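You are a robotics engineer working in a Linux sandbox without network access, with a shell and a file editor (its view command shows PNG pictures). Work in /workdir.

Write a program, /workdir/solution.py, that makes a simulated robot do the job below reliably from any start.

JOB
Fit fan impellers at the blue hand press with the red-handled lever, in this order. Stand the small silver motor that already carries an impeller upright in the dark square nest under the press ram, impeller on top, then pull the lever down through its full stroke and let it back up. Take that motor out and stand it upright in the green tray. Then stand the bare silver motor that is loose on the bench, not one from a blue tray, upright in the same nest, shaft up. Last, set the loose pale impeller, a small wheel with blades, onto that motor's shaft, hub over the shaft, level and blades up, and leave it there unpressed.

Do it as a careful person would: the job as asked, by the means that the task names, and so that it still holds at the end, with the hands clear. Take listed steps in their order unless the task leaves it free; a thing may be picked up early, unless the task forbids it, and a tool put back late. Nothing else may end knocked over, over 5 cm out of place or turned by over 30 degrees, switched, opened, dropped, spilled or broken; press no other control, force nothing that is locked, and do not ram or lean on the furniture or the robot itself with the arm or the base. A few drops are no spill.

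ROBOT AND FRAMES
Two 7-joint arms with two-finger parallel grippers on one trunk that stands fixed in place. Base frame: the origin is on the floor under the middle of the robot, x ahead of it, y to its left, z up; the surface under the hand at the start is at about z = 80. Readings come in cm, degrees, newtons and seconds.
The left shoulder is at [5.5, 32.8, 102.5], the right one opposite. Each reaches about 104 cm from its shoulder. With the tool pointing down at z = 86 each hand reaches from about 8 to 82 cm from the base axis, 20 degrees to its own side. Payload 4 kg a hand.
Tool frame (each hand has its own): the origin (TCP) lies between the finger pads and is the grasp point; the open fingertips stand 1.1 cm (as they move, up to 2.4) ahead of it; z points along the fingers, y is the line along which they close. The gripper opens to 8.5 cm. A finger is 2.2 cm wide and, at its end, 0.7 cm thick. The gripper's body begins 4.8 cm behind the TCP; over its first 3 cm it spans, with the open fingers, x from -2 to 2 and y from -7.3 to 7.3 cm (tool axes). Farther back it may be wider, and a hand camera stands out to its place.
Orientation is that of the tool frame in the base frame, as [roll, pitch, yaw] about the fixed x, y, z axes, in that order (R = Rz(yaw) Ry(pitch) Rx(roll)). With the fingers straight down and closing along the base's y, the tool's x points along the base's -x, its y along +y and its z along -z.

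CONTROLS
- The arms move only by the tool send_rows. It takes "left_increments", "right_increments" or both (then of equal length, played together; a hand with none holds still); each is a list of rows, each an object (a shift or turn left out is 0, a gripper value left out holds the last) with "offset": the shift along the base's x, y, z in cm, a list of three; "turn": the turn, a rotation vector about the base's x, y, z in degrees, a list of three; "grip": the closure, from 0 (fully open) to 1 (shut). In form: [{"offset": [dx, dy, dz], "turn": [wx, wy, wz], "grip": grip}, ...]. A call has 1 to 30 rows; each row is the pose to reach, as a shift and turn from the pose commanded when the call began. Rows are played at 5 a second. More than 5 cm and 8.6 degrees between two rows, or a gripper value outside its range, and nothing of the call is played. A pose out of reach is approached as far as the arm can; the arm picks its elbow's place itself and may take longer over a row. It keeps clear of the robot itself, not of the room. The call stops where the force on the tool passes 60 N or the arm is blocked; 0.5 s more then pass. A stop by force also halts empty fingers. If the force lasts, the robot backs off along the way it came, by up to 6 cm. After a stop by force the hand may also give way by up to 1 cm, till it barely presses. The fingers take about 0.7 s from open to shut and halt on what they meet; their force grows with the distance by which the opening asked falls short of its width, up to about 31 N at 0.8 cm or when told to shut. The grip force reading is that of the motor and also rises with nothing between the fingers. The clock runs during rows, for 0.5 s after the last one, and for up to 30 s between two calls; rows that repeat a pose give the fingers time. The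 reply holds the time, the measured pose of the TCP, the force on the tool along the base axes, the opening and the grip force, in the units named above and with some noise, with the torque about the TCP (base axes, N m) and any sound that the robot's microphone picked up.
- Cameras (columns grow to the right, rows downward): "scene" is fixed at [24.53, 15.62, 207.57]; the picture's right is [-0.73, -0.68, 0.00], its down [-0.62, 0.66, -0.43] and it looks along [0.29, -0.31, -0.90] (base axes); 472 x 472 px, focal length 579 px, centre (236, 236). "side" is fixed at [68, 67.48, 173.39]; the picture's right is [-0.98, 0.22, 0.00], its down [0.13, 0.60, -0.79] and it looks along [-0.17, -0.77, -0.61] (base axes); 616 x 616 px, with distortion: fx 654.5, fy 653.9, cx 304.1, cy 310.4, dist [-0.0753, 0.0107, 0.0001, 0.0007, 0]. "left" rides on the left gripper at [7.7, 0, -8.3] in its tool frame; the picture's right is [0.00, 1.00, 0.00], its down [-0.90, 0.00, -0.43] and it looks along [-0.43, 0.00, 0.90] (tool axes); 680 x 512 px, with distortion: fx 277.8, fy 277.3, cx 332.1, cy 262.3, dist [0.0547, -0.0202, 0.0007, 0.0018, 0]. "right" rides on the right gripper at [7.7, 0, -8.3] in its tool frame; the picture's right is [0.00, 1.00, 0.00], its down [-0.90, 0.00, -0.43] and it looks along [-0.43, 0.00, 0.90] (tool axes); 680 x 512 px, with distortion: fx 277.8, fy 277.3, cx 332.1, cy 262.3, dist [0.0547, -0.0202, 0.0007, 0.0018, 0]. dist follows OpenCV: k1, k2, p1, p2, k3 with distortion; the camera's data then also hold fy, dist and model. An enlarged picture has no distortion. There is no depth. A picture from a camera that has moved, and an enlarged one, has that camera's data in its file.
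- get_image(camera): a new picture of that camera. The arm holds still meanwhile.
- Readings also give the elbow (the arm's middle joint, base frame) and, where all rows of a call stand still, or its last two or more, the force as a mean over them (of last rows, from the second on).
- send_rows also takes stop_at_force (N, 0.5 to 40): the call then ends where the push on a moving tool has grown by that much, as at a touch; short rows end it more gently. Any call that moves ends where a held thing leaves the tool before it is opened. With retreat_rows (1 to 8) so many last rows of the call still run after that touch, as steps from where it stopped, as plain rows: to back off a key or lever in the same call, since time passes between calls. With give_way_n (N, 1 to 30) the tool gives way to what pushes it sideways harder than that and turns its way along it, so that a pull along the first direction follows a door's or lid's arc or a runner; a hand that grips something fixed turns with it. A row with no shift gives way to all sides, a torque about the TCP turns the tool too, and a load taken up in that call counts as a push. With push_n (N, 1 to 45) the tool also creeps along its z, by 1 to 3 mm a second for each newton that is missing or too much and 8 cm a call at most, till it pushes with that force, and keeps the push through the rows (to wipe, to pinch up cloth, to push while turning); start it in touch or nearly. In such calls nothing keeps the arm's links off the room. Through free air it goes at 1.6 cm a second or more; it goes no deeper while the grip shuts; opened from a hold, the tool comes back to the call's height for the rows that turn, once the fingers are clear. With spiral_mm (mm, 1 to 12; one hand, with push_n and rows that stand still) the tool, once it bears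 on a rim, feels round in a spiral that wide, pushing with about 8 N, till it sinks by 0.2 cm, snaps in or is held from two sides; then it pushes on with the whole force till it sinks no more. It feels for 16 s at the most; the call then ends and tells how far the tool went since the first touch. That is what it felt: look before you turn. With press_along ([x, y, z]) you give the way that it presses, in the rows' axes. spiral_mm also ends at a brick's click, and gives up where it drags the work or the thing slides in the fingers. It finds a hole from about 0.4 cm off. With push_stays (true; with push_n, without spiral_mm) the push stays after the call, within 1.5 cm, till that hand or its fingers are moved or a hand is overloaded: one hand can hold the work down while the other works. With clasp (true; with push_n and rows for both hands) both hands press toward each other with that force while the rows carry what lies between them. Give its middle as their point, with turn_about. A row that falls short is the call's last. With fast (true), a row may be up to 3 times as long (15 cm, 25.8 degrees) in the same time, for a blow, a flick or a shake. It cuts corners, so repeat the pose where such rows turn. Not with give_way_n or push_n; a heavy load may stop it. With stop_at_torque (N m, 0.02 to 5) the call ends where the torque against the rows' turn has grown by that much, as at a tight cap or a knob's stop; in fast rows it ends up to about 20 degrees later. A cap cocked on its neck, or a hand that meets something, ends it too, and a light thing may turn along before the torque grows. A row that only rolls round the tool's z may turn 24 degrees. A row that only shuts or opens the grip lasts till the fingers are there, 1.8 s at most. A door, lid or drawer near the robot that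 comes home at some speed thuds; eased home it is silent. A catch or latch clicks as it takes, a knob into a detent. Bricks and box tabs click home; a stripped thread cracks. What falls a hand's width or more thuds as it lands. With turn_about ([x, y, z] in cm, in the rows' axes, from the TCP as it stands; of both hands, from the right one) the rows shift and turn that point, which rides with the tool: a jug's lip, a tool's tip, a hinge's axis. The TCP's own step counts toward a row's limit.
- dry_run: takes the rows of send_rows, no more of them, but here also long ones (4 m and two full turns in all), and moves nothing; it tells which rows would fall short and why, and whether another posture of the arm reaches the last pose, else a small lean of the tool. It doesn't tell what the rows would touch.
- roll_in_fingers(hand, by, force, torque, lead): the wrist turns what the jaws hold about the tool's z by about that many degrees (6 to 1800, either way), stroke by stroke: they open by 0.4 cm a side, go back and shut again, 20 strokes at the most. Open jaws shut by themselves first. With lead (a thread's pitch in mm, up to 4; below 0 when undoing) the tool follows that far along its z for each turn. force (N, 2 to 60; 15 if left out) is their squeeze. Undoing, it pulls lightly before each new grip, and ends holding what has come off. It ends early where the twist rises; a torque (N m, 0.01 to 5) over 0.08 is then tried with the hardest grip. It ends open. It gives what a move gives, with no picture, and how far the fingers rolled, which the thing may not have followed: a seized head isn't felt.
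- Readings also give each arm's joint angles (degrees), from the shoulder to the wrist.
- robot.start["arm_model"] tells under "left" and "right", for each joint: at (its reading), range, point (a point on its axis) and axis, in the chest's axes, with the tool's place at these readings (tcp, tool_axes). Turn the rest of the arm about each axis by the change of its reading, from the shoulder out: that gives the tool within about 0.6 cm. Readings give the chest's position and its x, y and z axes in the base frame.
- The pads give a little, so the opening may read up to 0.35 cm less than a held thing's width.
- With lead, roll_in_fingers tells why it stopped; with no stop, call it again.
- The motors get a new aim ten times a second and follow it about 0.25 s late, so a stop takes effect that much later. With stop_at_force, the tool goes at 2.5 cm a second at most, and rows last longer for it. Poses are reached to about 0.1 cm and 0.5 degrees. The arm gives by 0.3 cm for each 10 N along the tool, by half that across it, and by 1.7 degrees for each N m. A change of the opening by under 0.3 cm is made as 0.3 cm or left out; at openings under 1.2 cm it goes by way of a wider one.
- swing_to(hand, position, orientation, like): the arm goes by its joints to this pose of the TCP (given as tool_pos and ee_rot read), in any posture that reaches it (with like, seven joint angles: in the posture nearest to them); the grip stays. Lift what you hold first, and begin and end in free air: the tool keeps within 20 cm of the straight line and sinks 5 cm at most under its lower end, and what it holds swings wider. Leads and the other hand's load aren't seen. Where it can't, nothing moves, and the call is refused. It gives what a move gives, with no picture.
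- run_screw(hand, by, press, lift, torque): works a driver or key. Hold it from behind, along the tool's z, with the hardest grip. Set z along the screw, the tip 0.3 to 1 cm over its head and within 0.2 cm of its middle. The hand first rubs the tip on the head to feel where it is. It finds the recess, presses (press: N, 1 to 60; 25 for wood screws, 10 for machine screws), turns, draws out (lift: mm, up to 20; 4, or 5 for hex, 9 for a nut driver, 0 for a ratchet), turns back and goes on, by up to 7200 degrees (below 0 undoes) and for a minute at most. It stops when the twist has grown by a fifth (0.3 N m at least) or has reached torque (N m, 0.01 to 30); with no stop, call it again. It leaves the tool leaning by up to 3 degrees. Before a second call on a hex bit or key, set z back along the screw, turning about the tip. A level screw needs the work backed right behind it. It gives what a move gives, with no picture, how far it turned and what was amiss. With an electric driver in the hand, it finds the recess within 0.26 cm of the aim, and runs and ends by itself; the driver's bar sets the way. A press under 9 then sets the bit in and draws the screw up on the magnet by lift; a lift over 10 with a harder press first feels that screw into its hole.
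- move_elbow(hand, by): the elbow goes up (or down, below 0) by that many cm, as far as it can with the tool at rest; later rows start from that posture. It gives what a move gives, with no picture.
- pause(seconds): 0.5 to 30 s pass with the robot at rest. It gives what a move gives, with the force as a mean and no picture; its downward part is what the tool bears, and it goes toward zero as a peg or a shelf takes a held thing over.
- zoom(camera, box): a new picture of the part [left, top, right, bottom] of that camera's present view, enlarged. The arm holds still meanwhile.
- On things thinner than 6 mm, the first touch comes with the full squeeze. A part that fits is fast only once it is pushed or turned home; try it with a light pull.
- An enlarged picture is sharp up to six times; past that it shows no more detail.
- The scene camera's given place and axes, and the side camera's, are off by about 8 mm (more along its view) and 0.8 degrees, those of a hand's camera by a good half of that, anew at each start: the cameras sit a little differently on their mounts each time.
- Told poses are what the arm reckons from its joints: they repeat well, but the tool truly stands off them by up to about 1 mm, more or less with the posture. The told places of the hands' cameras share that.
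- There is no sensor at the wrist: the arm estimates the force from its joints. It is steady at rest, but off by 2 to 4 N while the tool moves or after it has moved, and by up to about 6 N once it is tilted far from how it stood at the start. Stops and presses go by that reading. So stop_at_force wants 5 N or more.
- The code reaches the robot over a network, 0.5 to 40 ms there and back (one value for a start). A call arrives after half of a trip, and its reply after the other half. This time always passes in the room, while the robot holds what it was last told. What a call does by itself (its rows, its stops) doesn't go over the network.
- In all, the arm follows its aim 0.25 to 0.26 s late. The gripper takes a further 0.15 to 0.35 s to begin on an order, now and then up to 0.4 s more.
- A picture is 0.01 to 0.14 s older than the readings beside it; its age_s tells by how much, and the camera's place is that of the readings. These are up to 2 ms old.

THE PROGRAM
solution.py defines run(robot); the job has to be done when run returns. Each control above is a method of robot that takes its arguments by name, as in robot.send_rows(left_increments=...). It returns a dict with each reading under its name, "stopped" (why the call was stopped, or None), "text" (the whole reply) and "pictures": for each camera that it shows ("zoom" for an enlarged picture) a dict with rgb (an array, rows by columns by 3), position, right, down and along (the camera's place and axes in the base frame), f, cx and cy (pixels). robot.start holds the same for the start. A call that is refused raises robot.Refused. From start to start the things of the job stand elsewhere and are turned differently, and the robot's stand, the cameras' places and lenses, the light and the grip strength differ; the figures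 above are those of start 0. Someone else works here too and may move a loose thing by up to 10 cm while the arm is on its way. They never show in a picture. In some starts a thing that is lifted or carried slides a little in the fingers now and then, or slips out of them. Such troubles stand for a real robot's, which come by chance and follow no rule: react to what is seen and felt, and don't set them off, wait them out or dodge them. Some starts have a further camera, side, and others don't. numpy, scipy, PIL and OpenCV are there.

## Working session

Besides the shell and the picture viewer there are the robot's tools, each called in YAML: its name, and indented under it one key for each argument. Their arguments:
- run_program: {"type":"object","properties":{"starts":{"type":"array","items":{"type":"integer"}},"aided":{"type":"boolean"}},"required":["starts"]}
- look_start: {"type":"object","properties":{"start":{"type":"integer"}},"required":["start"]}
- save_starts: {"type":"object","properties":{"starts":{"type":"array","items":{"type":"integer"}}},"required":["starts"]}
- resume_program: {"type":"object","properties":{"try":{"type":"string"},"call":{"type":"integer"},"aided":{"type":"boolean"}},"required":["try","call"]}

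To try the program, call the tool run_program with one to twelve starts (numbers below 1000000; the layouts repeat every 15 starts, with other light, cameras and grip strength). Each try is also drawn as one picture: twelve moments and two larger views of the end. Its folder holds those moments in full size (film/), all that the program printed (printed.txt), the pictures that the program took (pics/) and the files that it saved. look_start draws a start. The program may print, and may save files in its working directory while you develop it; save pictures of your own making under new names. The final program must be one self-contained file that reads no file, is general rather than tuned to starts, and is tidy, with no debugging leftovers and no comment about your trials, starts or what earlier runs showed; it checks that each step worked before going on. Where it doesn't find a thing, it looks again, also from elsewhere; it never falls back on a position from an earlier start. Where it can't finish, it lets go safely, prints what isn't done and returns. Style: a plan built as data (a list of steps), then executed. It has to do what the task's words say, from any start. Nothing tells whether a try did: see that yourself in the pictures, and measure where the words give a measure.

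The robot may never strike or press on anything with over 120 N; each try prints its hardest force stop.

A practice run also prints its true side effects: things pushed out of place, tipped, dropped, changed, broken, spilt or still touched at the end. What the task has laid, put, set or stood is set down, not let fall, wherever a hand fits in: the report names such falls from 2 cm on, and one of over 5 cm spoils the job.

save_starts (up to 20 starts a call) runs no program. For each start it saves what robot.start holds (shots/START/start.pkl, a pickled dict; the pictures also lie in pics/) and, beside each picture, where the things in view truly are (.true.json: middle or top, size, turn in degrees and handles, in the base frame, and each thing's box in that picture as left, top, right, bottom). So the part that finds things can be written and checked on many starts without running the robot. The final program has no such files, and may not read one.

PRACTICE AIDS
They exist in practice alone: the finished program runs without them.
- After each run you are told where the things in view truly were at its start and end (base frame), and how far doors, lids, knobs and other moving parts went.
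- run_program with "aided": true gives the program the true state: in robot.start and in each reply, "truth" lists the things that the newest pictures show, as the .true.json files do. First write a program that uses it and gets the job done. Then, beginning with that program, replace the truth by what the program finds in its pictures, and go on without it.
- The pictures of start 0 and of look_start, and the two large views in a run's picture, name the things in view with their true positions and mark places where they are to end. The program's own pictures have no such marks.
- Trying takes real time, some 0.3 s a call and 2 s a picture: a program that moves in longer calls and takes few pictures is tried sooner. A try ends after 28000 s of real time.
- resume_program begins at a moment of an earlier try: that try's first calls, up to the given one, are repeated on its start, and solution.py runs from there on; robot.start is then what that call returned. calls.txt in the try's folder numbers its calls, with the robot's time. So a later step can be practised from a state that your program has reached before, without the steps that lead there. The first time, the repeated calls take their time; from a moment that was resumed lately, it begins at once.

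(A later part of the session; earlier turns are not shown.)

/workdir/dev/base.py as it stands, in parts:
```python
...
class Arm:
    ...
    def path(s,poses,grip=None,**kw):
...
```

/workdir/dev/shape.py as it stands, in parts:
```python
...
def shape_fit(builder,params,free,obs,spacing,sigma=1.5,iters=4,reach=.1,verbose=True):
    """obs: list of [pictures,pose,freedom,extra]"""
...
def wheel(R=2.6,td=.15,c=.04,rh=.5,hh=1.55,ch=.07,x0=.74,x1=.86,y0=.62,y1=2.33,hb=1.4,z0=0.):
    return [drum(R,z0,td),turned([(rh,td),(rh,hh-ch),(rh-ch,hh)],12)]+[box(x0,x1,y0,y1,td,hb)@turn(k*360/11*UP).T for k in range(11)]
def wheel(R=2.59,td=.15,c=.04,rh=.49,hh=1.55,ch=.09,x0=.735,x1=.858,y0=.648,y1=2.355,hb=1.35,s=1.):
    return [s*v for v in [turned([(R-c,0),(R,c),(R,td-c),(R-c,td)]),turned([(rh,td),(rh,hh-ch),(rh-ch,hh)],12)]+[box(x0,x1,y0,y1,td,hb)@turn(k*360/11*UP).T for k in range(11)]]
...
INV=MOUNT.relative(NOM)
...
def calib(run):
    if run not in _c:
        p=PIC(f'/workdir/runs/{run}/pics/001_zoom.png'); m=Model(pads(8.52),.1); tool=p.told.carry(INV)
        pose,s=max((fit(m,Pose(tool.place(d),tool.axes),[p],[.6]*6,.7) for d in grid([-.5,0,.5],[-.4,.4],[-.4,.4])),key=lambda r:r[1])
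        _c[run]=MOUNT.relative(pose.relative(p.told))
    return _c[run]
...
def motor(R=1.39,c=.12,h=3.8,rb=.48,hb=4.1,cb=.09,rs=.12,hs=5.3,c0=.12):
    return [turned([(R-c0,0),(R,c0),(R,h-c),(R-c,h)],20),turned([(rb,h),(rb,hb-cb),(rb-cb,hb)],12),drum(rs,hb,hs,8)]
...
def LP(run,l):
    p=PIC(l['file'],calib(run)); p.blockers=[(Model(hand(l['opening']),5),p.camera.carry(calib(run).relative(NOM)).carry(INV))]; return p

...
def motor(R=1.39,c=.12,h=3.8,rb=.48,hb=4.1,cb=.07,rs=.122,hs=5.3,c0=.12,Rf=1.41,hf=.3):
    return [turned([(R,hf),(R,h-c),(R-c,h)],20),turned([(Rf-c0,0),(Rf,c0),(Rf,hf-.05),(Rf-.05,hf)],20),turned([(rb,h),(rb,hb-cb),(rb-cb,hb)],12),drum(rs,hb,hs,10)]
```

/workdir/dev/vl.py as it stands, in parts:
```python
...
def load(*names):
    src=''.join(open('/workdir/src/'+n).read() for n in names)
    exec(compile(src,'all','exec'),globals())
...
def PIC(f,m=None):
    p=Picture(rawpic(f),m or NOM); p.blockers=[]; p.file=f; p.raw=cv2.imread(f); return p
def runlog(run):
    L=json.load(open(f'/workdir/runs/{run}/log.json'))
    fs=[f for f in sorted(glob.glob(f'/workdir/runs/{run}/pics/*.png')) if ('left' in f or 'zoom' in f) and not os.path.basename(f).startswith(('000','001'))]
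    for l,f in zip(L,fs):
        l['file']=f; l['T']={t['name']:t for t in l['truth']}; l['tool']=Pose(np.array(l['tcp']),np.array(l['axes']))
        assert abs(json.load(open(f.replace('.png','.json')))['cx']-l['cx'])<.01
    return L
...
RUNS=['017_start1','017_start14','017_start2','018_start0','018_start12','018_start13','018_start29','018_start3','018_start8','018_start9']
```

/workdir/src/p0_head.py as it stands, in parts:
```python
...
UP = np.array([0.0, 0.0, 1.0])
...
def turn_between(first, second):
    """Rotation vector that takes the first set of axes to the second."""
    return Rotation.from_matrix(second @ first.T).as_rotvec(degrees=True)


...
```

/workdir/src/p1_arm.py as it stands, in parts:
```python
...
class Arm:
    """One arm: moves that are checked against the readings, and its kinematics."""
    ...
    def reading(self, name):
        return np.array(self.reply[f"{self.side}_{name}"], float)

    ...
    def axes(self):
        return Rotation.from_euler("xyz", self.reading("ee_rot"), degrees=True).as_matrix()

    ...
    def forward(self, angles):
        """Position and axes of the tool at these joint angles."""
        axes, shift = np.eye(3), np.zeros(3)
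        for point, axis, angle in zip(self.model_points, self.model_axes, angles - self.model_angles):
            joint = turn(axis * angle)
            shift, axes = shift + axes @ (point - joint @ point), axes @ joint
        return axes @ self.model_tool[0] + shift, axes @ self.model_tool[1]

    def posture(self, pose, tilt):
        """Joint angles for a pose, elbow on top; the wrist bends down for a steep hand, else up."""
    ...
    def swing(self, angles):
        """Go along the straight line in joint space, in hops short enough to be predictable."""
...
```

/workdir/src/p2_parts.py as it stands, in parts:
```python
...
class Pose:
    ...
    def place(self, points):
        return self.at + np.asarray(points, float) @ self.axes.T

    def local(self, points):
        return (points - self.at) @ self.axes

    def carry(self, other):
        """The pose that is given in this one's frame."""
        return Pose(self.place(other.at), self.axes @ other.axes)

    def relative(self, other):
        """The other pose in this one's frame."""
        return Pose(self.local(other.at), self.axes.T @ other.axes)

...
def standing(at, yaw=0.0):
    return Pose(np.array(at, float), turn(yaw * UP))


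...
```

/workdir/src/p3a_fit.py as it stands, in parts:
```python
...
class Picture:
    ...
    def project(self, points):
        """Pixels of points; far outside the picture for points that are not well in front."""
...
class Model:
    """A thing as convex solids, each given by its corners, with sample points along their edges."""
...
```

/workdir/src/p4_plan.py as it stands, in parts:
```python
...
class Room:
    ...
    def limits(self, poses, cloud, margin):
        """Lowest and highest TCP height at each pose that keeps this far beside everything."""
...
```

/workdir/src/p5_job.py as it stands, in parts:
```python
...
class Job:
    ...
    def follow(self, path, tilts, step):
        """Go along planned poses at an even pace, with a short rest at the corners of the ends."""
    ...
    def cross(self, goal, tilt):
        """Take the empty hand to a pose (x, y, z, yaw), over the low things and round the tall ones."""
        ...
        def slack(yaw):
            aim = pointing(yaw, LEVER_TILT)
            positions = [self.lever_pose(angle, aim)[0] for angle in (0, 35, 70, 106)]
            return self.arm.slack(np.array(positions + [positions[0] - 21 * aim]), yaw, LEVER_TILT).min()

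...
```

View /workdir/v/t.png

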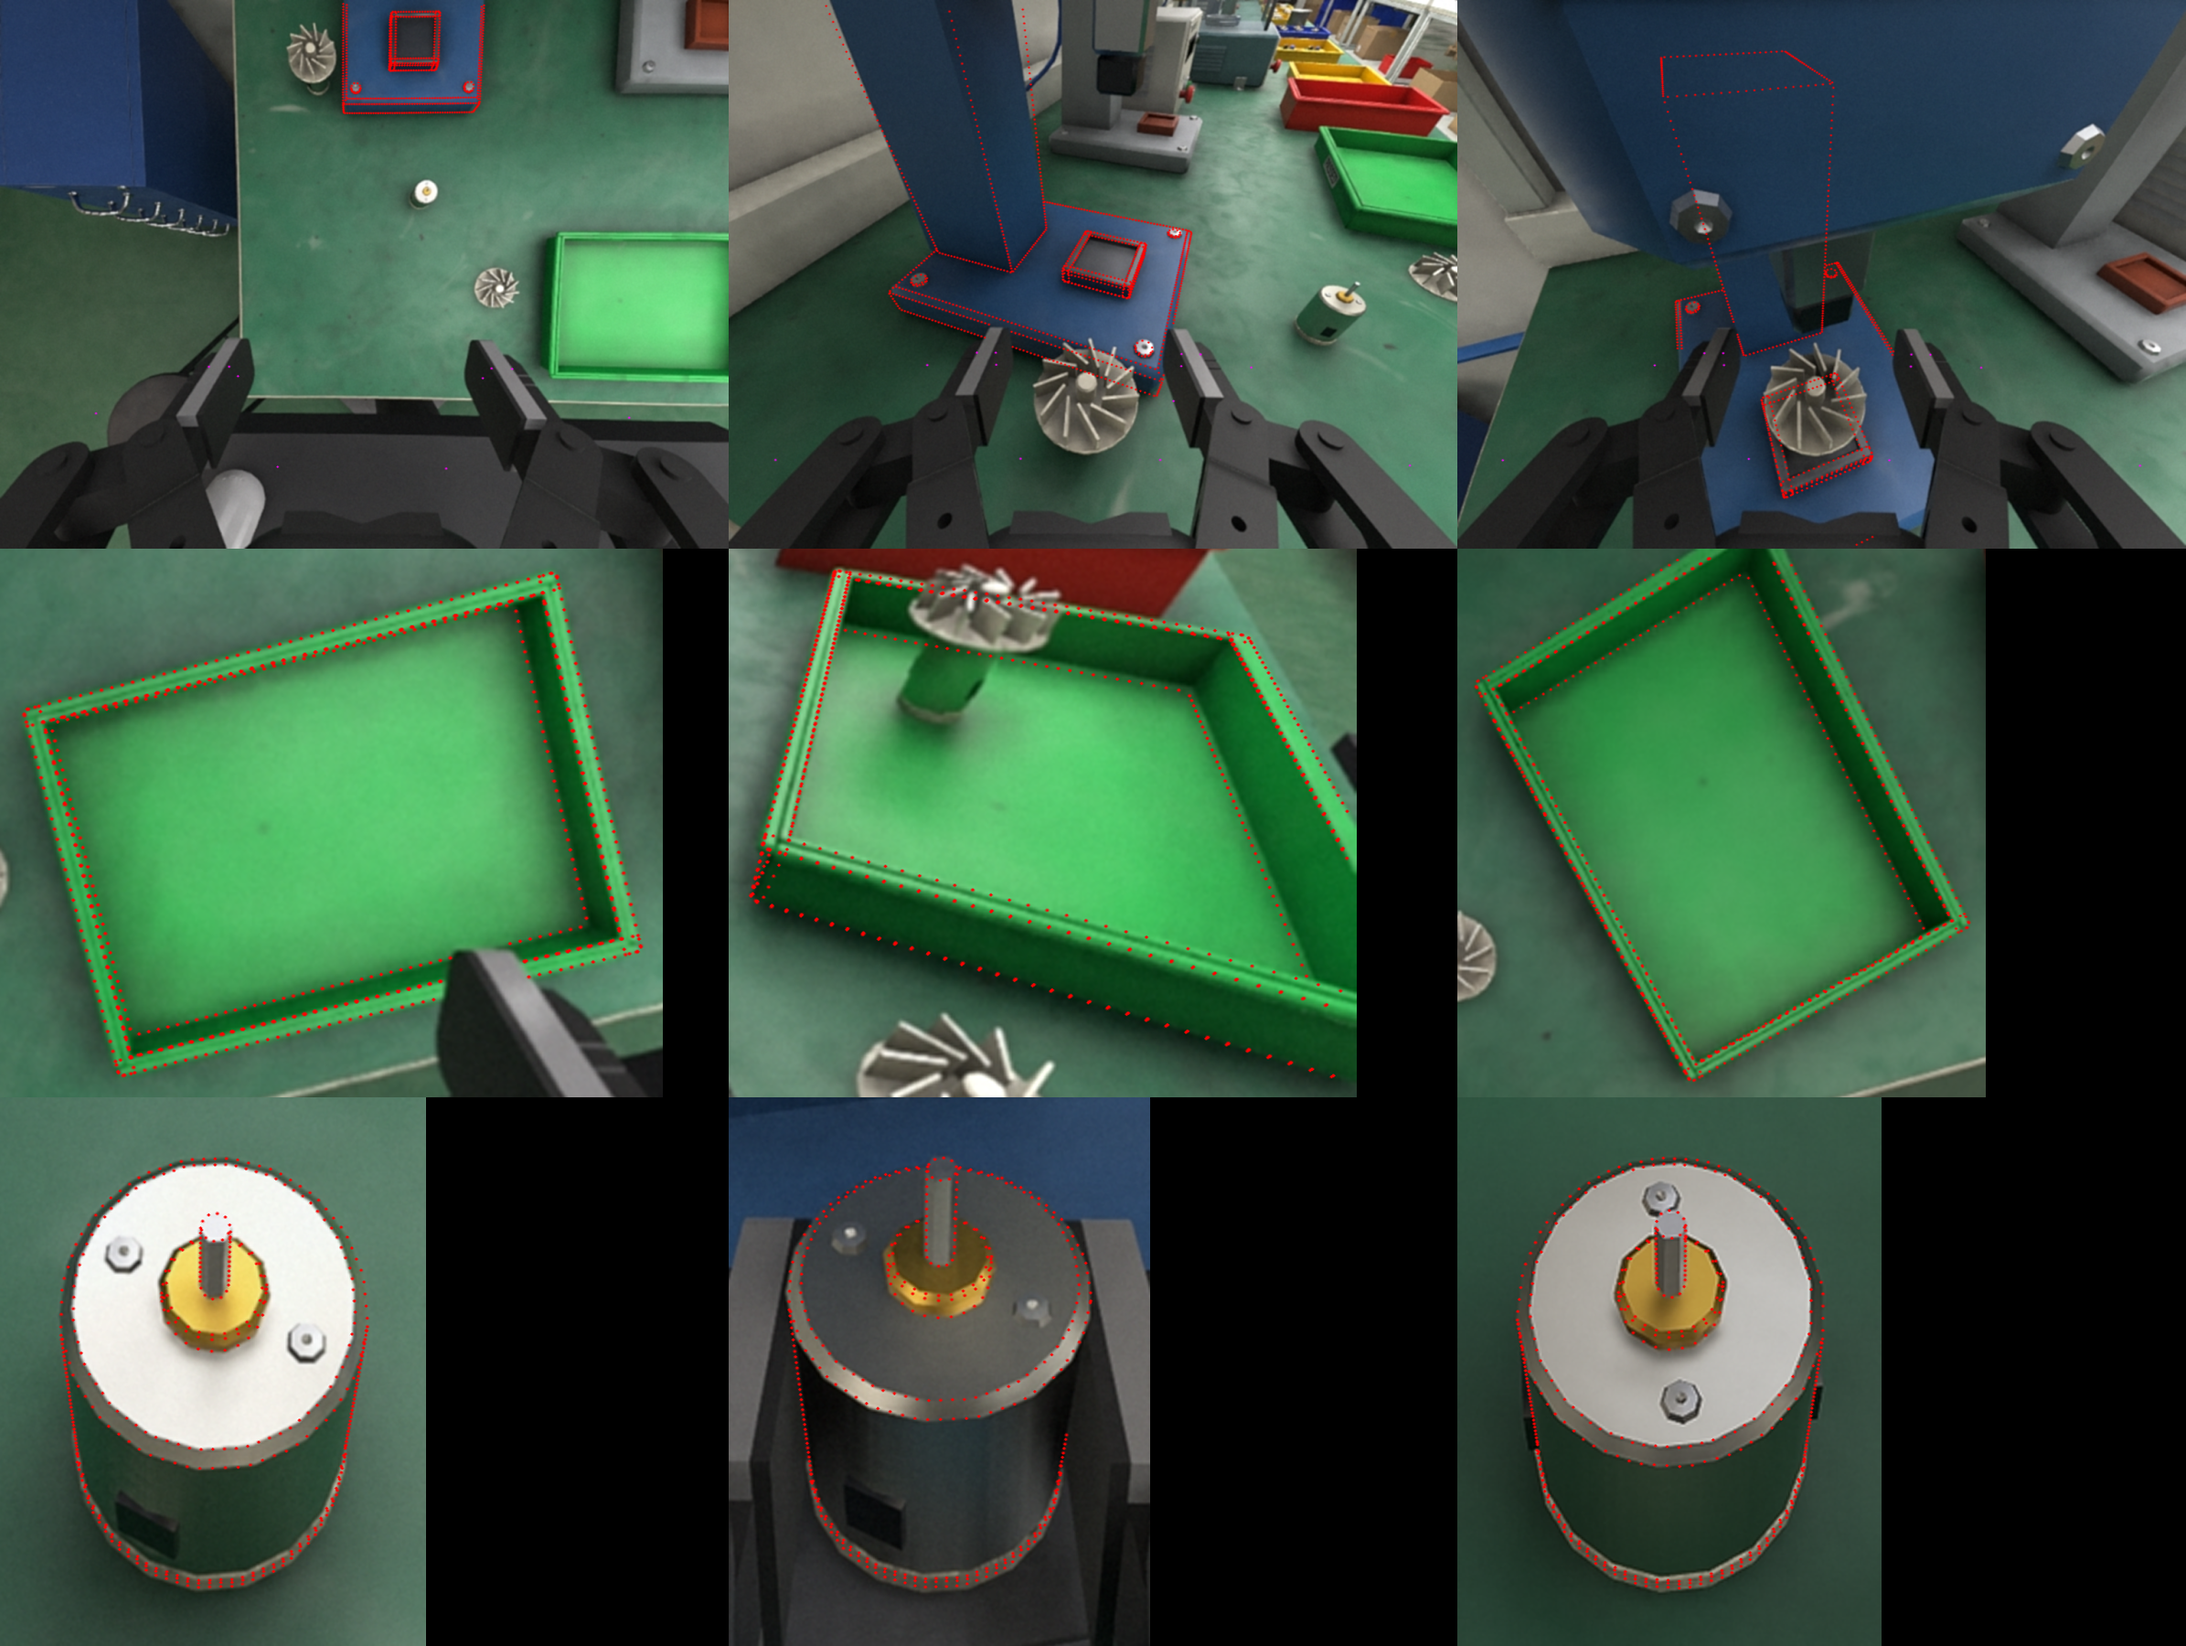

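```bash
cd /workdir; cat > dev/w7.py <<'E'
import sys; sys.path.insert(0,'/workdir/dev')
from shape import *
mw=Model(wheel(),.2); mm=Model(motor(R=1.387,c=.115,h=3.8,rb=.476,hb=4.1,cb=.05,rs=.124,c0=.08,Rf=1.403,hf=.27),.1)
rows=[]
for run in RUNS:
    L=runlog(run)
    for l in L:
        if l['tag'] not in('hover','held'): continue
        p=LP(run,l)
        for name,m,h in [('impeller',mw,.775),('unchecked impeller',mw,.775),('untested small motor',mm,2.65)]:
            t=l['T'].get(name)
            if not t or t.get('tilt',0)>0 or name=='impeller' and l['T'].get('motor with loose impeller',{}).get('tilt',1)>0: continue
            c=np.array(t['centre'])
            if np.linalg.norm(p.project(c+(h-.8)*UP)-[340,256])>70: continue
            g=c-h*UP
            pose,s=max((fit(m,standing(g,y),[p],[.3,.3,.3,.5,.5,10*(m is mw)],.3) for y in ((0,8,16,24) if m is mw else (0,))),key=lambda r:r[1])
            if s<.4: print('low',run,l['file'][-12:],name,s); continue
            rows.append((run,name,l['tag'],p.camera.local(pose.place([0,0,h])),p.camera.local(c),p.camera.axes.T@pose.axes[:,2],p.camera.axes.T@UP,p.camera.axes,l['tool'].at-p.told.carry(INV).at,s))
import pickle; pickle.dump(rows,open('/workdir/dev/rows.pkl','wb'))
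for name in ('impeller','unchecked impeller','untested small motor'):
  for tag in('hover','held'):
    R=[r for r in rows if r[1]==name and r[2]==tag]; e=np.array([r[3]-r[4] for r in R]); 
    print(name,tag,len(R),'cam err',e.mean(0),e.std(0),'at',np.mean([r[4] for r in R],0),'tilt',np.degrees(np.mean([np.cross(r[6],r[5]) for r in R],0)),np.degrees(np.std([np.cross(r[6],r[5]) for r in R],0)),'score',np.mean([r[9] for r in R]).round(2),np.min([r[9] for r in R]).round(2))
for run in RUNS:
    R=[r for r in rows if r[0]==run]; e=np.array([r[7]@(r[3]-r[4]) for r in R]); b=np.array([r[8] for r in R]); print(run,'base err',e.mean(0),e.std(0),'with tcp',(e+b).mean(0),(e+b).std(0))
E
time python dev/w7.py
```

```text
low 017_start1 135_zoom.png untested small motor 0.30591735215755655
low 017_start1 138_zoom.png untested small motor 0.1354759131010642
low 017_start1 145_zoom.png untested small motor 0.2881758857310595
low 017_start14 139_zoom.png untested small motor 0.22676185858633555
low 017_start14 142_zoom.png untested small motor 0.14169512688955388
low 017_start14 144_zoom.png untested small motor 0.14732649156103994
low 017_start14 146_zoom.png untested small motor 0.16974701562136849
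low 017_start14 154_zoom.png untested small motor 0.2865012210993331
low 017_start2 159_zoom.png untested small motor 0.35746061554855196
low 017_start2 162_zoom.png untested small motor 0.15226986811641002
low 017_start2 164_zoom.png untested small motor 0.16749994602815818
low 017_start2 166_zoom.png untested small motor 0.14818119810322375
low 017_start2 174_zoom.png untested small motor 0.3270640248221075
low 018_start12 123_zoom.png untested small motor 0.2903442770175747
low 018_start12 126_zoom.png untested small motor 0.1714986614783178
low 018_start12 128_zoom.png untested small motor 0.18456630652366782
low 018_start12 135_zoom.png untested small motor 0.2809451859767277
low 018_start29 124_zoom.png untested small motor 0.27345167401051396
low 018_start29 127_zoom.png untested small motor 0.20661344796901002
low 018_start29 129_zoom.png untested small motor 0.19138967082619873
low 018_start29 131_zoom.png untested small motor 0.20057985090690292
low 018_start29 139_zoom.png untested small motor 0.3040165121947942
low 018_start9 127_zoom.png untested small motor 0.2856824062436201
low 018_start9 130_zoom.png untested small motor 0.14390140927110665
low 018_start9 136_zoom.png untested small motor 0.31118448230465956
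impeller hover 35 cam err [-0.02   0.017 -0.078] [0.076 0.099 0.054] at [ 0.04   4.983 14.845] tilt [ 0.2    0.019 -0.019] [0.091 0.081 0.08 ] score 0.64 0.6
impeller held 58 cam err [-0.036  0.033 -0.081] [0.08  0.092 0.069] at [0.071 0.502 9.838] tilt [ 0.148  0.059 -0.059] [0.244 0.094 0.093] score 0.64 0.57
unchecked impeller hover 14 cam err [-0.019  0.022 -0.073] [0.074 0.095 0.067] at [ 0.041  4.361 17.777] tilt [ 0.17  -0.009  0.007] [0.109 0.07  0.061] score 0.64 0.6
unchecked impeller held 11 cam err [ 0.007  0.037 -0.011] [0.104 0.091 0.071] at [ 0.01   3.558 12.506] tilt [ 0.085 -0.023  0.019] [0.317 0.218 0.186] score 0.66 0.62
untested small motor hover 18 cam err [0.016 0.06  0.099] [0.072 0.091 0.105] at [-0.026  7.59  16.793] tilt [ 0.437  0.102 -0.1  ] [0.425 0.21  0.208] score 0.61 0.53
untested small motor held 24 cam err [-0.02   0.05   0.077] [0.057 0.108 0.095] at [ 0.061  2.506 11.467] tilt [ 0.154  0.093 -0.094] [0.576 0.382 0.377] score 0.52 0.46
017_start1 base err [0.027 0.076 0.052] [0.033 0.032 0.07 ] with tcp [0.025 0.006 0.063] [0.036 0.025 0.07 ]
017_start14 base err [-0.151 -0.005 -0.042] [0.052 0.048 0.079] with tcp [-0.037 -0.043 -0.009] [0.055 0.043 0.083]
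017_start2 base err [-0.063 -0.093 -0.185] [0.067 0.049 0.091] with tcp [-0.13  -0.038 -0.14 ] [0.065 0.05  0.09 ]
018_start0 base err [-0.071  0.143 -0.027] [0.048 0.052 0.068] with tcp [-0.051  0.025  0.024] [0.043 0.051 0.069]
018_start12 base err [0.007 0.016 0.056] [0.039 0.066 0.049] with tcp [-0.034 -0.037  0.078] [0.045 0.058 0.048]
018_start13 base err [-0.133 -0.046 -0.008] [0. 0. 0.] with tcp [-0.02  -0.015  0.013] [0. 0. 0.]
018_start29 base err [-0.017  0.053  0.027] [0.041 0.032 0.053] with tcp [-0.039 -0.006  0.048] [0.044 0.023 0.047]
018_start3 base err [ 0.104 -0.006  0.133] [0.061 0.038 0.06 ] with tcp [0.116 0.08  0.17 ] [0.052 0.033 0.064]
018_start8 base err [0.004 0.023 0.089] [0. 0. 0.] with tcp [-0.066  0.011  0.121] [0. 0. 0.]
018_start9 base err [0.023 0.092 0.004] [0.049 0.035 0.076] with tcp [-0.015  0.015  0.029] [0.045 0.036 0.083]
real	0m17.119s
user	0m17.174s
sys	0m0.116s
```

```bash
cd /workdir; cat > dev/w8.py <<'E'
import sys; sys.path.insert(0,'/workdir/dev')
from shape import *
obs=[]
for run in RUNS:
    p=PIC(f'/workdir/runs/{run}/pics/001_zoom.png',calib(run)); obs.append([[p],p.told.carry(INV),[.6]*6,dict(w=8.52)])
    for l in runlog(run):
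        if l['tag']=='survey':
            p=PIC(l['file'],calib(run)); obs.append([[p],p.told.carry(INV),[.6]*6,dict(w=8.52)])
P=shape_fit(pads,dict(half=1.1,t1=.15,t2=.65,length=3.75,r=.5),['half','t1','t2','length','r'],obs[::3],.1,sigma=2,iters=5)
for o,q in zip(obs[::3],last): r=o[1].relative(q); print(r.at,turn_between(np.eye(3),r.axes))
P=shape_fit(pads,dict(half=1.1,t1=.15,t2=.65,length=3.75,r=.5),['half','t1','t2','length','r'],obs[1::3],.1,sigma=1.5,iters=4)
for o,q in zip(obs[1::3],last): r=o[1].relative(q); print(r.at,turn_between(np.eye(3),r.axes))
E
time python dev/w8.py
```

```text
0.767 0.72 {'half': 1.095, 't1': 0.148, 't2': 0.655, 'length': 3.73, 'r': 0.482}
0.803 0.77 {'half': 1.094, 't1': 0.147, 't2': 0.656, 'length': 3.728, 'r': 0.479}
0.807 0.77 {'half': 1.094, 't1': 0.147, 't2': 0.657, 'length': 3.728, 'r': 0.477}
0.809 0.77 {'half': 1.094, 't1': 0.147, 't2': 0.657, 'length': 3.728, 'r': 0.476}
0.81 0.77 {'half': 1.094, 't1': 0.147, 't2': 0.658, 'length': 3.728, 'r': 0.477}
[ 0.004 -0.    -0.024] [-0.009  0.002 -0.003]
[ 0.005  0.    -0.024] [-0.02   0.017 -0.003]
[ 0.005 -0.    -0.023] [ 0.008  0.021 -0.009]
[ 0.004 -0.    -0.023] [-0.005  0.002 -0.012]
[ 0.004 -0.    -0.023] [-0.017  0.005 -0.014]
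[ 0.004 -0.    -0.023] [-0.009  0.014 -0.009]
[ 0.005  0.    -0.023] [-0.014  0.02   0.003]
[ 0.005 -0.    -0.023] [-0.012  0.026 -0.009]
[ 0.005 -0.    -0.023] [-0.006  0.034 -0.004]
[ 0.004  0.    -0.023] [-0.002  0.012  0.005]
0.701 0.65 {'half': 1.104, 't1': 0.131, 't2': 0.644, 'length': 3.729, 'r': 0.535}
0.727 0.69 {'half': 1.11, 't1': 0.122, 't2': 0.637, 'length': 3.735, 'r': 0.558}
0.717 0.68 {'half': 1.113, 't1': 0.119, 't2': 0.634, 'length': 3.737, 'r': 0.566}
0.712 0.68 {'half': 1.115, 't1': 0.117, 't2': 0.631, 'length': 3.739, 'r': 0.572}
[ 0.016 -0.001 -0.028] [-0.073  0.167  0.011]
[ 0.015  0.    -0.028] [-0.073  0.198 -0.041]
[ 0.021  0.007 -0.027] [-0.14   0.299 -0.039]
[ 0.011 -0.001 -0.035] [-0.045 -0.01  -0.018]
[ 0.007  0.001 -0.036] [-0.037 -0.077 -0.02 ]
[ 0.019  0.    -0.038] [-0.059  0.156 -0.042]
[ 0.019 -0.001 -0.029] [-0.051  0.258 -0.015]
[ 0.01  -0.007 -0.035] [-0.129  0.044 -0.068]
[ 0.016  0.001 -0.03 ] [-0.133  0.186 -0.017]
[ 0.01  -0.003 -0.034] [-0.153  0.033 -0.042]
real	0m4.524s
user	0m4.645s
sys	0m0.080s
```

```bash
cd /workdir; cat > dev/x1.py <<'E'

LOOKOUTS, LOOKOUT_TILT = np.array([[42.0, 26.0, 108.0, -5.0], [42.0, 2.0, 108.0, 0.0], [42.0, -22.0, 108.0, -15.0]]), 36
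def run(robot):
    import json
    job=Job(robot); log=[]
    def note(): log.append(dict(tcp=list(job.arm.position),axes=job.arm.axes.tolist(),opening=job.arm.opening,q=list(job.arm.reading('joint angles')))); json.dump(log,open('log.json','w'))
    note(); robot.zoom(camera='left',box=[130,270,550,512])
    other = Arm(robot, "right")
    angles = other.reading("joint angles")
    wanted = -70 * np.sign(other.model_axes[0, 2])
    first = np.clip(angles[0] + wanted, *(other.limits[0] + [6, -6])) - angles[0]
    angles[0] += first
    angles[2] += (wanted - first) * np.sign(other.model_axes[0, 2] * other.model_axes[2, 2])
    other.swing(angles); job.arm.reply = other.reply
    job.arm.swing(job.arm.posture(LOOKOUTS[0], LOOKOUT_TILT))
    for i,l in enumerate(LOOKOUTS):
        if i: job.follow(np.array([job.here,l]),(LOOKOUT_TILT,)*2,4)
        note(); robot.get_image(camera='left')
        if i==0: robot.zoom(camera='left',box=[130,270,550,512])
    print(job.arm.reply['time'],[np.round(l['q']).astype(int).tolist() for l in log],job.arm.slack(LOOKOUTS[:,:3],LOOKOUTS[:,3],36).round(1))
E
cat src/p0_head.py src/p1_arm.py src/p2_parts.py src/p4_plan.py dev/aided_scene.py src/p5_job.py dev/x1.py > solution.py; python - <<'E'
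import sys,pickle; sys.path.insert(0,'/workdir')
import solution as S, numpy as np
class R: pass
for s in (0,3,9,14):
    r=R(); r.start=pickle.load(open(f'/workdir/shots/{s}/start.pkl','rb')); a=S.Arm(r,'left')
    q0=a.reading('joint angles'); q=a.posture(S.LOOKOUTS[0],36); print(q0,q.round(),[a.posture(l,36).round().tolist() for l in S.LOOKOUTS[1:]],a.slack(S.LOOKOUTS[:,:3],S.LOOKOUTS[:,3],36).round(1))
    P=np.array([a.forward(q0+t*(q-q0))[0] for t in np.linspace(0,1,30)]); print(P.min(0).round(),P.max(0).round())
E
```

```text
[-106.4  -14.7  -83.1   89.9  -14.6   91.8 -157.1] [ 16. -15.  -0. 124.  11.  37. -18.] [[60.0, 9.0, 0.0, 102.0, 38.0, 56.0, -78.0], [70.0, 32.0, 0.0, 67.0, 33.0, 62.0, -65.0]] [4.8 4.8 5.4]
[ 37.  26. 108.] [ 42.  34. 113.]
[-109.1  -20.8  -77.5   89.8  -20.2   94.5 -149.3] [ 16. -15.  -0. 124.  11.  37. -18.] [[60.0, 9.0, 0.0, 102.0, 38.0, 56.0, -78.0], [70.0, 32.0, 0.0, 67.0, 33.0, 62.0, -65.0]] [4.8 4.8 5.4]
[ 37.  26. 108.] [ 42.  34. 113.]
[-107.6  -17.4  -80.6   89.8  -17.2   93.  -153.5] [ 16. -15.  -0. 124.  11.  37. -18.] [[60.0, 9.0, 0.0, 102.0, 38.0, 56.0, -78.0], [70.0, 32.0, 0.0, 67.0, 33.0, 62.0, -65.0]] [4.8 4.8 5.4]
[ 37.  26. 108.] [ 42.  34. 113.]
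[-109.5  -21.7  -76.6   89.9  -21.2   95.  -148. ] [ 16. -15.  -0. 124.  11.  37. -18.] [[60.0, 9.0, 0.0, 102.0, 38.0, 56.0, -78.0], [70.0, 32.0, 0.0, 67.0, 33.0, 62.0, -65.0]] [4.8 4.8 5.4]
[ 37.  26. 108.] [ 42.  34. 113.]
```

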